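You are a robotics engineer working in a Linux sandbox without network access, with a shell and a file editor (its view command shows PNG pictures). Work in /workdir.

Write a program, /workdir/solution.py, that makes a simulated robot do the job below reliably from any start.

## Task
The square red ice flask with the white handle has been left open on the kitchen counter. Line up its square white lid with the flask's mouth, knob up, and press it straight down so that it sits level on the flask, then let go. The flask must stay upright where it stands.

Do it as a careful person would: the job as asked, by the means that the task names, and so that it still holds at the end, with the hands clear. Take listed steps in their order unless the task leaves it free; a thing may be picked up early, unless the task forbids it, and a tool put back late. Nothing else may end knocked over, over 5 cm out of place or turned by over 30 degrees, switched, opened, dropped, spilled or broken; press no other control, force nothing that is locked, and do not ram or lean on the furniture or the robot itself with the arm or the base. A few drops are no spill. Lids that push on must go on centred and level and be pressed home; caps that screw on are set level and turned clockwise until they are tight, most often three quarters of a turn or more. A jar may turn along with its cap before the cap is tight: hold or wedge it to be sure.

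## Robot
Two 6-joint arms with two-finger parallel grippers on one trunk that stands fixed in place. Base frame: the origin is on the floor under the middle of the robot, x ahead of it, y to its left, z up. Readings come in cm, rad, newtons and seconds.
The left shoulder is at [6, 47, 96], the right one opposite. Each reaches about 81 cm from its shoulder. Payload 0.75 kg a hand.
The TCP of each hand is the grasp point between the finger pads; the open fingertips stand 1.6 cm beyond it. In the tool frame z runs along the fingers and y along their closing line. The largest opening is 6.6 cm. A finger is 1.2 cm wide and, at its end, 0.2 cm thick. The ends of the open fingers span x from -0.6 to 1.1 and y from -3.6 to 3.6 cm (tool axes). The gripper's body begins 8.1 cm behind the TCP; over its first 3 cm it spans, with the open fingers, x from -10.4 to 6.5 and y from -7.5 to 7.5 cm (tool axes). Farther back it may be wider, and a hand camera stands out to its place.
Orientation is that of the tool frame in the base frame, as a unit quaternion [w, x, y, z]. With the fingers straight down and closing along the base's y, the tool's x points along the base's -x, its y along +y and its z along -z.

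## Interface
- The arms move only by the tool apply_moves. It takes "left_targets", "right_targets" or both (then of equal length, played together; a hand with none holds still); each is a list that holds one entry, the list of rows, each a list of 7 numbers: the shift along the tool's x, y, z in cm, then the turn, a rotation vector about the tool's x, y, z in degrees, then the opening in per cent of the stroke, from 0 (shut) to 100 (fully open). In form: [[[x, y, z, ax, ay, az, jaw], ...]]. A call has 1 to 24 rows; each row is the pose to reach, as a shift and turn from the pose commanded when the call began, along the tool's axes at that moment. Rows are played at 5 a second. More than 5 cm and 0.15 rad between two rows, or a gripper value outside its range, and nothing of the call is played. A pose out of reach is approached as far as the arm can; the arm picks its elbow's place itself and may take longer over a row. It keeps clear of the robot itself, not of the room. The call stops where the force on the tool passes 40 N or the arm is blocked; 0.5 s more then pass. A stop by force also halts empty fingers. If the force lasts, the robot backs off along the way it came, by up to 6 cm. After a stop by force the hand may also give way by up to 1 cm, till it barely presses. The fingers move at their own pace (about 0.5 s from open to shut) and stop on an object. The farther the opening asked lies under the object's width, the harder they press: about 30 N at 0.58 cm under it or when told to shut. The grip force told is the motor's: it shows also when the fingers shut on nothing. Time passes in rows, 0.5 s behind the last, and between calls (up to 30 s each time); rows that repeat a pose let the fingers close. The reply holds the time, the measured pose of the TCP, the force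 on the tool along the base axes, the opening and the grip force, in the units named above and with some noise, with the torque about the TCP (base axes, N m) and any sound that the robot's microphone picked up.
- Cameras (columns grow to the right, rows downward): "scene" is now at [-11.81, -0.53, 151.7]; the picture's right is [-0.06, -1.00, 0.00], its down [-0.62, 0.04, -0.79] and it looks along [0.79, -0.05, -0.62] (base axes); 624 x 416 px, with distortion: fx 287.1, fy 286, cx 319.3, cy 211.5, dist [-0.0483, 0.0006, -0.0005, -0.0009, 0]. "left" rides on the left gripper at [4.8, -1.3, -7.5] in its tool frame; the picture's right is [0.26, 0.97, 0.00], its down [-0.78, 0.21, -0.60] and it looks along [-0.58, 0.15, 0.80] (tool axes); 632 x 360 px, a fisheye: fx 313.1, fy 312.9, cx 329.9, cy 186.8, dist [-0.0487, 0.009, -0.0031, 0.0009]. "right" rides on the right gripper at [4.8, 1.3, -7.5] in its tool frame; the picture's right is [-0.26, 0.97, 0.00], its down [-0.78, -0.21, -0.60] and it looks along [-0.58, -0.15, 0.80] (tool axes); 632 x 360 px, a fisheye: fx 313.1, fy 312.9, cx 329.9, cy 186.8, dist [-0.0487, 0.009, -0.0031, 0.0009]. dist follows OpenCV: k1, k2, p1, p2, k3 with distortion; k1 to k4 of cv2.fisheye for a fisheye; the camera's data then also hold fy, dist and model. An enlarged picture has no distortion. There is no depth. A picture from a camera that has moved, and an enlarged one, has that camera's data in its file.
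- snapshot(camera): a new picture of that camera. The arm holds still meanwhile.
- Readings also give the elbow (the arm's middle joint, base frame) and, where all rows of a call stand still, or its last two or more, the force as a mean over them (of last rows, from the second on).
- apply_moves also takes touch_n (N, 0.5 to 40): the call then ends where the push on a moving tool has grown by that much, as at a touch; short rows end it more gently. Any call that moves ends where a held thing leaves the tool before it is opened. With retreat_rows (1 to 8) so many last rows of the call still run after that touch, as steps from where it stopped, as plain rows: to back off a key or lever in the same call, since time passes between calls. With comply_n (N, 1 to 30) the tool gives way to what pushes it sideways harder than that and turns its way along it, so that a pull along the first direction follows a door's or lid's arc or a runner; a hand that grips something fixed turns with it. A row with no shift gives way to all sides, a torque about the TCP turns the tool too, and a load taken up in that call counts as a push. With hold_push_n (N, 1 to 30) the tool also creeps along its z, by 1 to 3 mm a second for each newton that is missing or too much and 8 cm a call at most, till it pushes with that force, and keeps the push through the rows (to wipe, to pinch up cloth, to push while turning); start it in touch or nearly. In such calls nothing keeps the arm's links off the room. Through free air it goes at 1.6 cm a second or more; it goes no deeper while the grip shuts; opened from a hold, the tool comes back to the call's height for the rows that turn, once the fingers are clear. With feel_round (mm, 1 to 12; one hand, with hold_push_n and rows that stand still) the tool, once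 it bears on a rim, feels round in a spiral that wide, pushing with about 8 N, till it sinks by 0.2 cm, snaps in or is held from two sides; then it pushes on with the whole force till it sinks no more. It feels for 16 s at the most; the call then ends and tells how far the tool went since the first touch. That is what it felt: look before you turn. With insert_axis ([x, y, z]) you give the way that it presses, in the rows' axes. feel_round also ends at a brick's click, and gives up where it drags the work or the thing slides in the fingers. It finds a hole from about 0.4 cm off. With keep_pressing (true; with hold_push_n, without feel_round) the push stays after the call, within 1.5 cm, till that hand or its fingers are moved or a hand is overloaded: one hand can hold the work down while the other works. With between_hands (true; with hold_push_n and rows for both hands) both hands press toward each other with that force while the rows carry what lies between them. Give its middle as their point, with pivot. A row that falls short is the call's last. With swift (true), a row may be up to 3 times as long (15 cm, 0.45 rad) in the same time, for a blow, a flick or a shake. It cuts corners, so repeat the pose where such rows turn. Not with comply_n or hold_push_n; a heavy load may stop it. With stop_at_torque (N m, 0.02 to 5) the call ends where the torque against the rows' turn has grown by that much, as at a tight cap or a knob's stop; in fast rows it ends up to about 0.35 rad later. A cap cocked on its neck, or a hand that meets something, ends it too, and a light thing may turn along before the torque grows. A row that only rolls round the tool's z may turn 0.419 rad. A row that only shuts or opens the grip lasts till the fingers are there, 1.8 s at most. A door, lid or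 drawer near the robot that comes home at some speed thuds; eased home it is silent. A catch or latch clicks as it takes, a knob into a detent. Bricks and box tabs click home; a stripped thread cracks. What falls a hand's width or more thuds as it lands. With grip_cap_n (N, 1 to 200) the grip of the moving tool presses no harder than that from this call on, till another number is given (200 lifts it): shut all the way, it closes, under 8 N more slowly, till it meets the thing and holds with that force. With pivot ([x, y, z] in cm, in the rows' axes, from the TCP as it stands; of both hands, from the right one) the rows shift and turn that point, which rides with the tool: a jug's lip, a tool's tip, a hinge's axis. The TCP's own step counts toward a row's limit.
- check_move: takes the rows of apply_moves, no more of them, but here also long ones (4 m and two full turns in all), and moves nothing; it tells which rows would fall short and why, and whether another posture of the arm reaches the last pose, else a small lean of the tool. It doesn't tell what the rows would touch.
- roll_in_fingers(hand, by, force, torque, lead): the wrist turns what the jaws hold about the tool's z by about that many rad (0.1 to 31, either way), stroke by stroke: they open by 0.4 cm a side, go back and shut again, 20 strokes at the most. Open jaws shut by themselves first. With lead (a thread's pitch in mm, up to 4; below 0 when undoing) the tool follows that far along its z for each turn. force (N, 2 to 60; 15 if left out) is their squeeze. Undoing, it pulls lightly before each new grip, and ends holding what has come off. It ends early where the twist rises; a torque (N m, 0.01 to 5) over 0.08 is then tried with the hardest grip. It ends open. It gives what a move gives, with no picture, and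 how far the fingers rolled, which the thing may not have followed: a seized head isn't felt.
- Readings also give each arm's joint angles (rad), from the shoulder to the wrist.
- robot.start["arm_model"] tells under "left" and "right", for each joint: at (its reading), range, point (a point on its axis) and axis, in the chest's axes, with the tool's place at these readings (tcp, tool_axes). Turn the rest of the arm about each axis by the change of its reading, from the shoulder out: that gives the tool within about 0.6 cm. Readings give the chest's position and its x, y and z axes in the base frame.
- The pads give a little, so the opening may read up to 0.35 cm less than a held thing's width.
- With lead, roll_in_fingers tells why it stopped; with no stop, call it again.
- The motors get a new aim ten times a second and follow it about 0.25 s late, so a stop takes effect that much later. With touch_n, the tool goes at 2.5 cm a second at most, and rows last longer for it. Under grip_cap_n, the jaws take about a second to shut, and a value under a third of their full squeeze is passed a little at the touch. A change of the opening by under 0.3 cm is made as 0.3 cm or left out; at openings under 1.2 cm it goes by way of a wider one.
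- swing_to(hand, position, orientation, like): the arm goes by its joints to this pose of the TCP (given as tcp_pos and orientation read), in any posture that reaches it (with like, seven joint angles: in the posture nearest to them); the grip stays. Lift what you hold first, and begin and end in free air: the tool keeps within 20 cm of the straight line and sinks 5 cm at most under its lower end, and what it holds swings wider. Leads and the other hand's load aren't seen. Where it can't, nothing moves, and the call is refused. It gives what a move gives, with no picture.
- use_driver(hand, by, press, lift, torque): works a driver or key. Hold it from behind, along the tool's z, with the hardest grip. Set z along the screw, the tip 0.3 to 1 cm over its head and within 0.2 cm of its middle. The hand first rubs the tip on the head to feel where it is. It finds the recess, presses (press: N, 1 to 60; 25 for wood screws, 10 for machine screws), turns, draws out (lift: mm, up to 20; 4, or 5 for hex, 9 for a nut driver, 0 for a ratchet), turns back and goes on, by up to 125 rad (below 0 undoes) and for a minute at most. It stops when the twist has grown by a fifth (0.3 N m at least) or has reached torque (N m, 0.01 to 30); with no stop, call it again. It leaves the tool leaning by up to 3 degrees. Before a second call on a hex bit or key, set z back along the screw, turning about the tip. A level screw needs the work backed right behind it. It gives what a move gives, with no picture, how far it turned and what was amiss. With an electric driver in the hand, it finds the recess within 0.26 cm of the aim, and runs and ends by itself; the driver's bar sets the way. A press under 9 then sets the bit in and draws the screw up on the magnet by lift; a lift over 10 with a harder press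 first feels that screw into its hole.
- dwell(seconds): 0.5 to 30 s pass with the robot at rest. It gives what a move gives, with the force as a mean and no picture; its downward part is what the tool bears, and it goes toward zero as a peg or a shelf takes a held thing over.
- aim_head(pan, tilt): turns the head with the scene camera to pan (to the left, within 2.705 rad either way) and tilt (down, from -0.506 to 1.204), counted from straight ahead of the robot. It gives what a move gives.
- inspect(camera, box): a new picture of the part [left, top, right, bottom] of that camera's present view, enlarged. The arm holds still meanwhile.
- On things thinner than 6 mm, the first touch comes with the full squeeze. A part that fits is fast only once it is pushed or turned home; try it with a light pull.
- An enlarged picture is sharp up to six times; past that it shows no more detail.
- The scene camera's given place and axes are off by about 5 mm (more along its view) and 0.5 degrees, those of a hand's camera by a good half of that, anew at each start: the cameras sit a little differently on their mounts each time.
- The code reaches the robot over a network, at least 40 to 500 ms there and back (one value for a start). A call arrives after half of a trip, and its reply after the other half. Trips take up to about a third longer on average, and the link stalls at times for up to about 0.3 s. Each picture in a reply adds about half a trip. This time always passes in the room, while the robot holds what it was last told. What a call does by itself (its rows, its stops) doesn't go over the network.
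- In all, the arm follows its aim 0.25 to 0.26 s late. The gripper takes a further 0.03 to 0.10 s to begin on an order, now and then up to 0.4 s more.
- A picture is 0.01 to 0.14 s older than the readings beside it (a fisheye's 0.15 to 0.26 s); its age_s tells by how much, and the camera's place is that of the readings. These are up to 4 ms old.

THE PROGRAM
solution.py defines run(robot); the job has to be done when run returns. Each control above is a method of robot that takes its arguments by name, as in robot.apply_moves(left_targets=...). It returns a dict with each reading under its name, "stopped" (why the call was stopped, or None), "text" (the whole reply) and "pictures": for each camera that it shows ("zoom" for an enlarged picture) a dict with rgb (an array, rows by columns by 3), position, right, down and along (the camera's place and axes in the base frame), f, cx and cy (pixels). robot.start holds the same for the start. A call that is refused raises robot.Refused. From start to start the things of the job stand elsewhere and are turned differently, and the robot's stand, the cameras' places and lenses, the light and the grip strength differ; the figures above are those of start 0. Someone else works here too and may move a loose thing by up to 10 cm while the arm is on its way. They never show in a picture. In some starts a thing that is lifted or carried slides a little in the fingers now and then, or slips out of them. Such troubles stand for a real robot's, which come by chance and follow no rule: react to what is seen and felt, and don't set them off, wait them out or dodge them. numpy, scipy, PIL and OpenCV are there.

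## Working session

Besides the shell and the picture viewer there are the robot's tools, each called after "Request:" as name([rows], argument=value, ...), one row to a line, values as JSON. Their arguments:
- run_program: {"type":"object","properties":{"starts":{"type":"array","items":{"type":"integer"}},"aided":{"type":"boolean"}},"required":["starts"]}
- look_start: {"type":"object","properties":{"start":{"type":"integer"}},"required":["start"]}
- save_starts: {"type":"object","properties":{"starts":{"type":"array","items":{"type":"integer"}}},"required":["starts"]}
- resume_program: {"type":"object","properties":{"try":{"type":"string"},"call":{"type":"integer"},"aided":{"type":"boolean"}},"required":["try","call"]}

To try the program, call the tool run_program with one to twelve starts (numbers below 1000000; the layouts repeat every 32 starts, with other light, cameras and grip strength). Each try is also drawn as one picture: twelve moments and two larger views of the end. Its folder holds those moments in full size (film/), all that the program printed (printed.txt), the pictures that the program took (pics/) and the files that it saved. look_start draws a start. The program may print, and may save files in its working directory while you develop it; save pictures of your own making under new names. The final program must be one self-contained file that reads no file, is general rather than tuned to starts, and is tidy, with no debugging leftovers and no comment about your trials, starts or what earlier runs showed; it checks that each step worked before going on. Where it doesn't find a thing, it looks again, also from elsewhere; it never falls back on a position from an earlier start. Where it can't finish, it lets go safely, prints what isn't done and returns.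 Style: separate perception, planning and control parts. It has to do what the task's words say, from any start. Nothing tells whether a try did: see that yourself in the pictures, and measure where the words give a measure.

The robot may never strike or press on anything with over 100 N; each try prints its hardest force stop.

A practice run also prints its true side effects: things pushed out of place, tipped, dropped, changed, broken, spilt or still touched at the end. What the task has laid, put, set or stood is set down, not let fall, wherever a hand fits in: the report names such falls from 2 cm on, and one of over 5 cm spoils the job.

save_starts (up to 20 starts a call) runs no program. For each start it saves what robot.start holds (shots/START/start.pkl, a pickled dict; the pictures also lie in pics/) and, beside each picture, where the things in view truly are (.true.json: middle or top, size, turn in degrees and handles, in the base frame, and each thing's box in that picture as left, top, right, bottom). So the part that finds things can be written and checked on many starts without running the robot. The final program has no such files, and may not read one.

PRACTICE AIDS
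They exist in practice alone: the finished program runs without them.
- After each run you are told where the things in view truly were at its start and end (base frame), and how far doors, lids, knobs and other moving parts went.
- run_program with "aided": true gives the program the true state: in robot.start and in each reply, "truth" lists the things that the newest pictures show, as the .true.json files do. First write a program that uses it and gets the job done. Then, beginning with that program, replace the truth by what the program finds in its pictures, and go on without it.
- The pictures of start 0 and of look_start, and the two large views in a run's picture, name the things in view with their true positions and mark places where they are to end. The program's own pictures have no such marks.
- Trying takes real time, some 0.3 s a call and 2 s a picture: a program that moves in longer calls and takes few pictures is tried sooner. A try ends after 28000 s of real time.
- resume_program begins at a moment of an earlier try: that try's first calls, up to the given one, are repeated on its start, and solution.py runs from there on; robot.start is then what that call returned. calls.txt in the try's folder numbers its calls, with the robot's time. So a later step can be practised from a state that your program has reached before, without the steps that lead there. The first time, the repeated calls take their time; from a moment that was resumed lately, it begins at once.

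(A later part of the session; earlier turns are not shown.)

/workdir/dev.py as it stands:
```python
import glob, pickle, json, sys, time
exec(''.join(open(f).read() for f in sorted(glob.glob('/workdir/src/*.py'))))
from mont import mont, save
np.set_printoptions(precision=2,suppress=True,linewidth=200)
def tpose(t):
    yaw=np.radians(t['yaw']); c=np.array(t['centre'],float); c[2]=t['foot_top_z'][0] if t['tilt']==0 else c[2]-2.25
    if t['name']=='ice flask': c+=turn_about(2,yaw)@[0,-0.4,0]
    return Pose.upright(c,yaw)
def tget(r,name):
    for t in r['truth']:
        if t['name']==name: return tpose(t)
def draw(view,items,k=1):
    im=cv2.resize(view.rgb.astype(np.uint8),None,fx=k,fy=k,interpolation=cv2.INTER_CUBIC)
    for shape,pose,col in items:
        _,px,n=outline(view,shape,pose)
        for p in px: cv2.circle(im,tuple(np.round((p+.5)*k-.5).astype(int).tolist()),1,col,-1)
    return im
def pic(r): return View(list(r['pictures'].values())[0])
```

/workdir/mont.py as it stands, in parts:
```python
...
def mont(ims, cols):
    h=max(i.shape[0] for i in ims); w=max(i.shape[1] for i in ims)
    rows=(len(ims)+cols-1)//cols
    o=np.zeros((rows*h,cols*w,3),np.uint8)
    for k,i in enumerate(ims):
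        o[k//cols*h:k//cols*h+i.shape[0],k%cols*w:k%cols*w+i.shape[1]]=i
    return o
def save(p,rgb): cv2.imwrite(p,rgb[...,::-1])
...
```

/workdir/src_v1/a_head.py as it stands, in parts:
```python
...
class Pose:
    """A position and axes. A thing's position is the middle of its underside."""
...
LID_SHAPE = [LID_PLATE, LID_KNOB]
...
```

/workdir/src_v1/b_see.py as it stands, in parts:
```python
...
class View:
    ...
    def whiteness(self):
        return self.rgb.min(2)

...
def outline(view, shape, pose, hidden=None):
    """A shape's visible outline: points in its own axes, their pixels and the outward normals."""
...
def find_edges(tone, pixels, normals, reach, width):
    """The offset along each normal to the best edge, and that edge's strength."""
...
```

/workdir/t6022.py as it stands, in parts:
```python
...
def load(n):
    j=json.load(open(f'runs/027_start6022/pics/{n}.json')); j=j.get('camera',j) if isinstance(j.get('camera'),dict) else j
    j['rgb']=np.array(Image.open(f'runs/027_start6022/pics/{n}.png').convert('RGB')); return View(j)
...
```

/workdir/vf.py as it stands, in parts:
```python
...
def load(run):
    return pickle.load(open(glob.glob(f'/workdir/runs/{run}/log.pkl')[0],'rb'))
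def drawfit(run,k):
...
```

```bash
cd /workdir && cut -c1-200 runs/032_start6022/dbg.txt | grep -E "PLAN|!!|PRINT|SURVEY|REFUSED|END" ; grep -A3 "move #25" runs/032_start6022/dbg.txt | cut -c1-200; grep swing runs/032_start6022/calls.txt
```

```text
SURVEY edge 48.3 flask [ 57.92 -23.02  84.48] yaw 42.6 tilt 0.8 lid [63.03 -4.2  84.21] yaw -10.5 tilt 0.8 misfit [19.32 36.89  0.84]
PLAN right head 3 pitch 31 turn 53 goal [ 58.05 -22.87  99.48] yaw 42.6 tilt 0.0 closes True cost 11.2
  !! call 22 apply_moves stopped in row 4 (right hand): the force on the tool passed its limit at 40 N (the readings are from after the stop); the commanded pose is now the measured one []
  !! call 23 apply_moves stopped in row 5 (right hand): the force on the tool passed its limit at 40 N (the readings are from after the stop); the commanded pose is now the measured one []
PRINT Starting afresh: the lid has slipped out of the fingers.
SURVEY edge 48.3 flask [ 57.92 -23.02  84.48] yaw 42.6 tilt 0.8 lid [62.96 -4.8  84.25] yaw -9.7 tilt 0.9 misfit [18.72 37.66  0.9 ]
PLAN right head 3 pitch 31 turn 52 goal [ 58.06 -22.87  99.48] yaw 42.6 tilt 0.0 closes True cost 13.2
SURVEY edge 48.3 flask [ 57.92 -23.05  84.48] yaw 42.9 tilt 0.8 lid [ 58.98 -23.14  99.48] yaw 45.1 tilt 1.4 misfit [0.96 2.22 1.39]
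PLAN right head 50 pitch 35 turn -2 goal [ 58.05 -22.89  99.48] yaw 42.9 tilt 0.0 closes True cost 0.1
PRINT Starting afresh: the lid isn't where it was.
SURVEY edge 48.3 flask [ 57.92 -23.05  84.48] yaw 42.8 tilt 0.8 lid [ 58.98 -23.14  99.48] yaw 45.1 tilt 1.4 misfit [0.96 2.23 1.38]
PLAN right head 38 pitch 35 turn -2 goal [ 58.05 -22.89  99.48] yaw 42.8 tilt 0.0 closes True cost 0.1
SURVEY edge 48.3 flask [ 57.91 -23.07  84.48] yaw 43.0 tilt 0.8 lid [ 58.9  -23.16  99.48] yaw 46.6 tilt 1.6 misfit [0.89 3.57 1.61]
PLAN right head 38 pitch 35 turn -4 goal [ 58.05 -22.91  99.48] yaw 43.0 tilt 0.0 closes True cost 0.1
  !! call 225 apply_moves stopped in row 1 (right hand): the held thing left the tool; the commanded pose is now the measured one []
PRINT Starting afresh: the lid has slipped out of the fingers.
SURVEY edge 48.3 flask [ 57.92 -23.02  84.48] yaw 43.1 tilt 0.8 lid [ 58.54 -22.97  99.48] yaw 47.4 tilt 1.0 misfit [0.5  4.26 1.  ]
PLAN right head 39 pitch 35 turn -4 goal [ 58.06 -22.86  99.48] yaw 43.1 tilt 0.0 closes True cost 0.1
SURVEY edge 48.3 flask [ 57.91 -23.02  84.48] yaw 43.2 tilt 0.8 lid [ 59.33 -23.16  99.48] yaw 44.7 tilt 1.1 misfit [1.32 1.5  1.11]
PLAN right head 38 pitch 35 turn -1 goal [ 58.05 -22.87  99.48] yaw 43.2 tilt 0.0 closes True cost 0.1
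SURVEY edge 48.3 flask [ 57.91 -23.01  84.48] yaw 43.2 tilt 0.8 lid [ 59.5  -23.13  99.48] yaw 43.6 tilt 1.2 misfit [1.48 0.34 1.18]
PLAN right head 38 pitch 35 turn -0 goal [ 58.04 -22.86  99.48] yaw 43.2 tilt 0.0 closes True cost 0.1
SURVEY edge 48.3 flask [ 57.91 -23.03  84.48] yaw 43.3 tilt 0.8 lid [ 59.21 -23.3   99.48] yaw 44.7 tilt 1.0 misfit [1.24 1.36 0.99]
PLAN right head 38 pitch 35 turn -1 goal [ 58.04 -22.87  99.48] yaw 43.3 tilt 0.0 closes True cost 0.1
  !! call 475 apply_moves stopped in row 5 (right hand): the held thing left the tool; the commanded pose is now the measured one []
PRINT Starting afresh: the lid has slipped out of the fingers.
SURVEY edge 48.3 flask [ 57.9  -23.01  84.48] yaw 43.5 tilt 0.8 lid [ 59.1  -23.07  99.48] yaw 46.3 tilt 1.3 misfit [1.09 2.82 1.35]
PLAN right head 38 pitch 35 turn -3 goal [ 58.03 -22.85  99.48] yaw 43.5 tilt 0.0 closes True cost 0.1
SURVEY edge 48.3 flask [ 57.89 -23.02  84.48] yaw 43.6 tilt 0.8 lid [ 59.3  -22.99  99.48] yaw 45.2 tilt 1.4 misfit [1.28 1.56 1.44]
PLAN right head 38 pitch 35 turn -2 goal [ 58.02 -22.86  99.48] yaw 43.6 tilt 0.0 closes True cost 0.1
SURVEY edge 48.3 flask [ 57.89 -23.02  84.48] yaw 43.6 tilt 0.8 lid [ 58.96 -23.08  99.48] yaw 47.1 tilt 1.3 misfit [0.97 3.5  1.33]
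PLAN right head 38 pitch 35 turn -3 goal [ 58.02 -22.86  99.48] yaw 43.6 tilt 0.0 closes True cost 0.1
SURVEY edge 48.3 flask [ 57.88 -23.02  84.48] yaw 43.7 tilt 0.8 lid [ 59.04 -23.23  99.48] yaw 46.1 tilt 1.0 misfit [1.1  2.39 0.96]
PLAN right head 38 pitch 35 turn -2 goal [ 58.01 -22.86  99.48] yaw 43.7 tilt 0.0 closes True cost 0.1
SURVEY edge 48.3 flask [ 57.87 -23.03  84.48] yaw 43.8 tilt 0.8 lid [ 58.03 -23.02  99.48] yaw 43.7 tilt 0.8 misfit [0.15 0.02 0.85]
PRINT The lid is pressed onto the flask.
END t 1077.0 calls 778
  move #251 t402 r p[ 58.15 -23.07 106.16] wr 48.4 F[0.1, 1.1, -11.4] gap 2.62 miss [-0.2   0.05 -0.39] [-0.4  0.5  0.1]
    fit lid pic 251 sup 1.00 vis 38 [ 57.95 -22.48 102.45] yaw 48.1 tilt 1.1 d [-0.38  0.48  0.23]
    calib [ 0.39  1.15 -0.63] [-1.5  2.7 -2.6]
    fit flask pic 252 sup 0.97 vis 52 [ 57.9  -23.01  84.48] yaw 43.2 tilt 0.8 d [-0.02  0.01 -0.  ]
  move #254 t403 r p[ 58.02 -22.91 106.43] wr 48.4 F[20.8, 6.6, 2.4] gap 2.62 miss [-0.08  0.14 -0.13] [0.2 0.5 0.7]
  move #255 t404 r p[ 57.89 -23.06 106.38] wr 48.0 F[21.4, 6.4, 2.8] gap 2.62 miss [ 0.04 -0.07 -0.18] [-0.1  0.2 -0.2]
    fit lid pic 255 sup 1.00 vis 36 [ 58.01 -22.89 102.46] yaw 43.7 tilt 1.0 d [-0.09  0.06  0.02]
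    calib [ 0.47  1.11 -0.65] [-1.1  2.7 -2.5]
  move #257 t406 r p[ 57.73 -23.13 104.64] wr 46.7 F[3.1, 0.3, 6.6] gap 2.62 miss [ 0.02 -0.13 -0.08] [-0.1 -0.1 -0.2]
  move #258 t407 r p[ 57.67 -23.   104.55] wr 46.7 F[-17.1, -5.9, -4.2] gap 2.62 miss [-0.04  0.   -0.17] [-0.2 -0.  -0. ]
    fit lid pic 258 sup 0.76 vis 34 [ 57.48 -22.95 101.12] yaw 42.4 tilt 2.6 d [-0.46 -0.08  0.51]
    calib [ 1.    1.04 -1.15] [-2.9  2.3 -1. ]
  move #260 t409 r p[ 57.74 -22.96 104.8 ] wr 47.1 F[-18.0, -4.6, -4.1] gap 2.62 miss [0.03 0.04 0.09] [ 0.2  0.1 -0.3]
1 2.1 s swing_to
2 4.1 s swing_to
19 33.7 s swing_to
20 34.7 s swing_to
50 92.5 s swing_to
130 212.2 s swing_to
142 230.2 s swing_to
225 334.8 s swing_to
252 375.6 s swing_to
331 477.1 s swing_to
397 562.6 s swing_to
473 658.8 s swing_to
502 704.0 s swing_to
587 811.8 s swing_to
663 910.0 s swing_to
729 993.7 s swing_to
792 1075.8 s swing_to
```

```bash
cd /workdir && awk '/^PLAN/{n++} n==2' runs/032_start6022/dbg.txt | cut -c1-170 | grep -v "fit flask"
```

```text
PLAN right head 3 pitch 31 turn 52 goal [ 58.06 -22.87  99.48] yaw 42.6 tilt 0.0 closes True cost 13.2
  move #38 t110 r p[ 49.26  -5.28 106.14] wr 58.1 F[-17.0, -26.9, -11.1] gap 6.61 miss [-0.    0.13 -0.97] [0.1 0.9 0.5]
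  move #39 t113 r p[52.99 -5.67 92.99] wr 56.2 F[1.9, 4.3, 6.0] gap 6.61 miss [-0.27 -0.44 -0.87] [-1.5  1.2 -0.4]
    fit lid pic 39 sup 1.00 vis 50 [64.45 -4.87 85.53] yaw -11.0 tilt 3.9 d [-0.05 -0.5  -0.37]
    calib [1.16 0.63 0.91] [ 3.1 -2.  -1.2]
  move #41 t116 r p[60.61 -5.09 90.1 ] wr 57.9 F[-20.5, -22.1, 3.4] gap 6.61 miss [-0.1  -0.18 -0.4 ] [-0.5  0.3 -0.5]
    fit lid pic 41 sup 0.98 vis 38 [64.43 -4.13 85.62] yaw -11.2 tilt 3.6 d [0.1  0.4  0.38]
    calib [1.21 0.96 1.28] [ 2.5 -2.6 -1.4]
  move #43 t118 r p[60.73 -4.87 90.29] wr 58.0 F[-1.5, -1.4, -7.2] gap 6.61 miss [ 0.03  0.03 -0.21] [ 0.  -0.2 -0. ]
    fit lid pic 43 sup 0.93 vis 38 [64.4  -4.04 85.6 ] yaw -11.0 tilt 3.5 d [-0.05  0.1  -0.04]
    calib [1.16 1.05 1.24] [ 2.3 -2.6 -1.4]
  move #45 t120 r p[62.68 -4.76 88.75] wr 59.1 F[-23.5, -23.9, 4.2] gap 6.61 miss [-0.02  0.05  0.05] [-0.1 -0.2  0.4]
  bear 4.0 #46 t122 r p[62.58 -4.84 88.06] wr 59.1 F[-1.1, -2.5, 6.7] gap 6.61 True push 6.8
  bear 4.0 #47 t124 r p[62.61 -4.9  88.08] wr 59.1 F[2.5, 2.8, 10.7] gap 6.61 True push 10.5
  bear -2.0 #48 t126 r p[62.61 -4.86 88.07] wr 59.1 F[3.2, 3.6, 3.5] gap 6.61 True push 3.3
  grip 0.0 #49 t128 r p[62.64 -4.9  88.08] wr 59.1 F[3.1, 4.0, 3.0] gap 2.66
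  move #50 t129 r p[62.58 -4.92 89.87] wr 59.4 F[-0.3, -2.6, -9.7] gap 2.62 miss [-0.12 -0.11 -1.43] [-0.6  1.  -0.1]
    fit lid pic 50 sup 1.00 vis 10 [62.9  -4.61 86.08] yaw -10.2 tilt 1.4 d [0.02 0.17 0.04]
    calib [1.14 0.87 1.2 ] [ 2.5 -2.4 -1.2]
  move #53 t133 r p[ 62.69  -5.01 105.96] wr 59.2 F[3.4, 3.5, -7.9] gap 2.62 miss [ 0.02 -0.2  -0.48] [-0.2  0.5 -0.3]
  move #55 t140 r p[ 57.89 -23.03 106.52] wr 48.5 F[-19.6, -2.8, -5.1] gap 2.62 miss [-0.02  0.04 -0.01] [-0.3 -0.4 -0.1]
    fit lid pic 55 sup 0.98 vis 36 [ 59.41 -23.35 104.32] yaw 36.1 tilt 4.3 d [ 1.42 -0.69  1.63]
    calib [ 0.06  1.67 -0.39] [-3.8  1.7 -2.1]
  move #57 t143 r p[ 57.99 -23.35 104.61] wr 48.6 F[-18.5, -3.0, -4.5] gap 2.62 miss [ 0.14 -0.09  0.  ] [-0.1 -0.3  0.2]
  move #58 t144 r p[ 57.95 -23.37 104.42] wr 48.6 F[21.3, 4.5, -0.5] gap 2.62 miss [ 0.1  -0.11 -0.19] [-0.2  0.   0.2]
    fit lid pic 58 sup 0.82 vis 38 [ 57.66 -22.71 101.09] yaw 42.5 tilt 1.9 d [-0.42  0.27  0.49]
    calib [ 0.54  1.3  -0.89] [-4.8  0.9 -0.9]
  move #60 t146 r p[ 57.86 -23.37 104.46] wr 48.6 F[-20.9, -2.9, -3.0] gap 2.62 miss [ 0.01 -0.11 -0.15] [-0.2  0.  -0.4]
    fit lid pic 60 sup 0.76 vis 37 [ 57.49 -22.96 101.12] yaw 41.8 tilt 2.0 d [-0.5   0.02  0.49]
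    calib [ 1.11  1.17 -1.39] [-6.1  0.1  0.3]
  move #62 t149 r p[ 57.77 -23.22 104.87] wr 49.2 F[-19.6, -2.6, -2.3] gap 2.62 miss [-0.07  0.04  0.26] [-0.   0.1 -0. ]
    fit lid pic 62 sup 0.75 vis 38 [ 57.93 -22.84 101.05] yaw 42.7 tilt 0.2 d [ 0.03 -0.01  0.01]
    calib [ 1.1   1.18 -1.39] [-6.1  0.3  0.5]
  move #65 t152 r p[ 57.83 -23.1  104.64] wr 49.0 F[4.6, -0.4, 12.9] gap 2.66 miss [-0.01  0.16  1.13] [ 0.7 -1.5  0.8]
  bear 4.0 #66 t154 r p[ 57.78 -23.06 104.6 ] wr 48.9 F[-7.6, 0.2, 6.6] gap 2.66 True push 9.3
    fit lid pic 66 sup 0.71 vis 36 [ 57.77 -22.8  101.  ] yaw 43.7 tilt 3.6 d [-0.26 -0.17  0.22]
    calib [ 1.3   1.08 -1.64] [-6.8 -3.7  1.7]
  move #68 t156 r p[ 57.7  -23.08 105.86] wr 49.5 F[-1.5, 1.6, -10.7] gap 2.66 miss [ 0.12 -0.12 -0.49] [-0.6  0.9 -0.4]
    fit lid pic 68 sup 0.86 vis 38 [ 58.92 -23.   100.86] yaw 44.0 tilt 2.2 d [ 1.09 -0.04 -1.15]
    calib [ 0.06  1.39 -0.47] [-4.1 -1.4 -1.4]
  move #70 t158 r p[ 57.81 -23.29 104.93] wr 47.9 F[22.2, 3.4, -0.1] gap 2.66 miss [-0.03 -0.03  0.32] [ 0.1 -0.   0.5]
    fit lid pic 70 sup 0.80 vis 36 [ 57.99 -23.02 101.03] yaw 42.9 tilt 0.4 d [ 0.04 -0.13 -0.08]
    calib [ 0.    1.49 -0.4 ] [-4.3 -1.8 -1.5]
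  move #73 t161 r p[ 57.9  -23.31 103.63] wr 47.3 F[5.7, -1.5, 7.8] gap 2.66 miss [ 0.05 -0.05  0.12] [ 0.1 -0.1 -0.2]
  bear 4.0 #74 t163 r p[ 57.88 -23.3  103.57] wr 47.2 F[1.7, 0.1, 7.4] gap 2.66 True push 6.8
    fit lid pic 74 sup 0.72 vis 38 [ 57.94 -23.02  99.65] yaw 42.2 tilt 1.0 d [-0.08 -0.13 -0.09]
    calib [-0.18  1.62 -0.15] [-4.5 -3.1 -1.5]
  move #76 t166 r p[ 58.05 -23.52 104.2 ] wr 47.6 F[-0.5, 0.9, -12.1] gap 2.66 miss [-0.01 -0.09 -0.62] [-0.7  0.3 -0.1]
    fit lid pic 76 sup 0.78 vis 36 [ 57.26 -23.02 101.3 ] yaw 41.7 tilt 3.0 d [-0.88  0.21  0.95]
    calib [ 0.76  1.31 -1.1 ] [-5.6 -3.9 -0.3]
  move #78 t168 r p[ 57.77 -23.19 104.77] wr 48.1 F[-17.4, -1.8, -1.8] gap 2.66 miss [-0.08  0.07  0.16] [-0.3  0.3  0.2]
    fit lid pic 78 sup 0.78 vis 37 [ 57.7  -22.82 101.12] yaw 42.3 tilt 1.2 d [-0.19 -0.01  0.18]
    calib [ 0.98  1.25 -1.28] [-6.4 -4.4  0.3]
  move #80 t170 r p[ 57.84 -23.28 104.82] wr 48.2 F[-18.3, -1.7, -0.9] gap 2.62 miss [-0.01 -0.02  0.22] [ 0.2 -0.6  0.3]
    fit lid pic 80 sup 0.69 vis 36 [ 57.63 -23.2  101.1 ] yaw 46.3 tilt 3.1 d [-0.38 -0.32  0.1 ]
    calib [ 1.35  1.37 -1.4 ] [-4.4 -7.1  3.4]
  move #82 t173 r p[ 57.77 -23.37 105.24] wr 47.4 F[19.8, 1.4, 2.7] gap 2.62 miss [-0.08 -0.11  0.63] [ 0.2 -0.8  0.2]
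    fit lid pic 82 sup 0.79 vis 36 [ 57.97 -23.16 101.12] yaw 42.8 tilt 1.1 d [ 0.02 -0.2  -0.3 ]
    calib [ 1.22  1.6  -1.1 ] [-3.7 -7.8  1.9]
  move #84 t175 r p[ 58.   -23.43 104.86] wr 47.3 F[19.8, 1.9, 3.0] gap 2.62 miss [ 0.16 -0.17  0.25] [-0.1  0.2 -0.3]
  move #85 t176 r p[ 57.92 -23.34 104.8 ] wr 47.1 F[17.3, 0.4, 3.6] gap 2.62 miss [ 0.08 -0.08  0.19] [-0.1 -0.7 -0.1]
  move #87 t178 r p[ 57.8  -23.2  104.68] wr 46.8 F[9.3, -1.7, 12.7] gap 2.62 miss [-0.04  0.06  1.17] [ 0.4 -1.8  0.1]
  bear 4.0 #88 t180 r p[ 57.78 -23.18 104.64] wr 46.8 F[-6.6, 0.4, 6.2] gap 2.62 True push 8.3
    fit lid pic 88 sup 0.65 vis 34 [ 58.13 -23.06 100.73] yaw 43.1 tilt 3.8 d [ 0.09 -0.28 -0.09]
    calib [ 1.07  1.63 -1.03] [ -4.  -11.5   3.2]
  move #90 t183 r p[ 57.93 -23.32 105.65] wr 47.1 F[0.1, -0.6, -10.4] gap 2.62 miss [ 0.   -0.11 -0.42] [-0.2  0.4 -0.3]
    fit lid pic 90 sup 0.86 vis 36 [ 59.04 -23.24 100.82] yaw 44.0 tilt 1.2 d [ 0.92 -0.06 -0.99]
    calib [ 0.01  1.92 -0.03] [-1.5 -9.6  0.7]
  move #92 t185 r p[ 57.73 -23.37 104.39] wr 45.7 F[20.9, 3.3, -1.7] gap 2.62 miss [-0.12 -0.11 -0.22] [-0.4  0.7  0.5]
    fit lid pic 92 sup 0.70 vis 37 [ 57.78 -23.04 100.53] yaw 43.2 tilt 1.1 d [-0.03 -0.03 -0.03]
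    calib [ 0.04  1.94 -0.  ] [-1.5 -9.9  0.7]
  move #94 t187 r p[ 57.78 -23.21 104.7 ] wr 45.6 F[19.5, 3.4, -2.6] gap 2.62 miss [-0.06  0.05  0.09] [ 0.4 -0.1  0.2]
    fit lid pic 94 sup 0.80 vis 34 [ 57.6  -22.8  101.18] yaw 42.2 tilt 0.8 d [-0.31 -0.01  0.3 ]
    calib [ 0.38  1.88 -0.31] [ -2.4 -10.6   1.3]
  move #96 t189 r p[ 58.04 -23.5  104.58] wr 45.8 F[-17.2, -2.3, -1.1] gap 2.62 miss [ 0.19 -0.23 -0.03] [-0.4 -0.3 -0.7]
  move #97 t190 r p[ 57.96 -23.3  104.64] wr 45.9 F[-17.8, -3.9, -2.6] gap 2.62 miss [ 0.11 -0.03  0.03] [ 0.3 -0.  -0.1]
    fit lid pic 97 sup 0.80 vis 35 [ 57.74 -22.84 101.09] yaw 42.5 tilt 0.9 d [-0.35  0.04  0.28]
    calib [ 0.76  1.76 -0.59] [ -2.8 -11.3   2.1]
  move #99 t192 r p[ 57.91 -23.31 104.51] wr 46.1 F[-18.1, -2.3, -0.6] gap 2.62 miss [ 0.07 -0.05 -0.1 ] [-0.2  0.3  0.1]
  move #101 t193 r p[ 57.95 -23.22 104.39] wr 45.9 F[3.6, 0.5, 7.6] gap 2.62 miss [0.11 0.04 0.88] [ 0.3 -0.9  0.2]
  bear 4.0 #102 t195 r p[ 57.9  -23.22 104.29] wr 45.9 F[-4.1, 0.6, 7.4] gap 2.62 True push 8.6
    fit lid pic 102 sup 0.66 vis 34 [ 57.9  -22.91 100.81] yaw 44.5 tilt 3.4 d [-0.21 -0.09  0.34]
    calib [ 1.    1.66 -0.94] [ -2.4 -13.4   4.5]
  bear -4.0 #104 t198 r p[ 57.68 -23.11 104.63] wr 45.9 F[-0.4, -1.3, 0.0] gap 2.62 True push 0.2
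  grip 52.0 #105 t200 r p[ 57.68 -23.11 104.62] wr 45.9 F[-3.1, -0.3, -0.2] gap 3.43
  move #106 t202 r p[ 57.73 -23.09 106.1 ] wr 46.4 F[-0.7, 1.8, -9.6] gap 3.43 miss [ 0.05  0.02 -0.32] [-0.1  0.1 -0. ]
  grip 100.0 #107 t203 r p[ 57.71 -23.1  106.44] wr 46.5 F[-0.4, 1.1, -7.5] gap 6.61
  move #108 t204 r p[ 56.61 -24.73 108.73] wr 45.7 F[17.8, 5.8, -1.1] gap 6.61 miss [0.05 0.01 0.09] [-0.3 -0.1 -0.1]
  move #109 t206 r p[ 52.27 -30.8  112.2 ] wr 45.8 F[1.8, 2.4, -7.9] gap 6.61 miss [0.   0.03 0.2 ] [ 0.5 -0.3 -0.3]
  move #110 t208 r p[ 49.69 -34.05 114.27] wr 44.9 F[17.4, 2.2, 4.4] gap 6.61 miss [-0.27  0.05  0.27] [ 0.2 -0.3 -0.2]
  move #111 t211 r p[ 37.63 -49.08 112.76] wr 35.4 F[12.2, 0.5, 4.9] gap 6.61 miss [-0.37  0.28  0.76] [ 0.3 -1.   0.6]
    fit lid pic 114 sup 0.77 vis 53 [ 58.74 -23.06  99.66] yaw 45.1 tilt 1.4 d [ 0.44  0.44 -0.34]
SURVEY edge 48.3 flask [ 57.92 -23.05  84.48] yaw 42.9 tilt 0.8 lid [ 58.98 -23.14  99.48] yaw 45.1 tilt 1.4 misfit [0.96 2.22 1.39]
```

```bash
cd /workdir && cat > show.py <<'E'
from dev import *
run=sys.argv[1]; want=[int(a) for a in sys.argv[2:]]
log,fits=pickle.load(open(f'runs/{run}/log.pkl','rb')); ims=[]
for f in fits:
    if f['pic'] in want and f['kind']=='lid':
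        v=pic(log[f['pic']][2]); hid=None if f['hidden'] is None else np.unpackbits(f['hidden'])[:v.height*v.width].reshape(v.height,v.width)
        im=v.rgb.astype(np.uint8).copy(); P=Pose(*f['pose'])
        _,px,n=outline(v,LID_SHAPE,P,hid); off,st=find_edges(v.whiteness(),px,n,3,2)
        for p,o,s in zip(px,off,st): cv2.circle(im,tuple(np.round(p).astype(int).tolist()),1,(0,200,0) if abs(o)<1.2 and s>8 else (255,0,255),-1)
        cv2.putText(im,'%d sup %.2f'%(f['pic'],f['support']),(4,18),0,0.6,(255,255,0),2); ims.append(im)
save('view/fits.png',mont(ims,3))
E
python3 show.py 032_start6022 55 60 66 68 74 114
```

```text
(no output)
```

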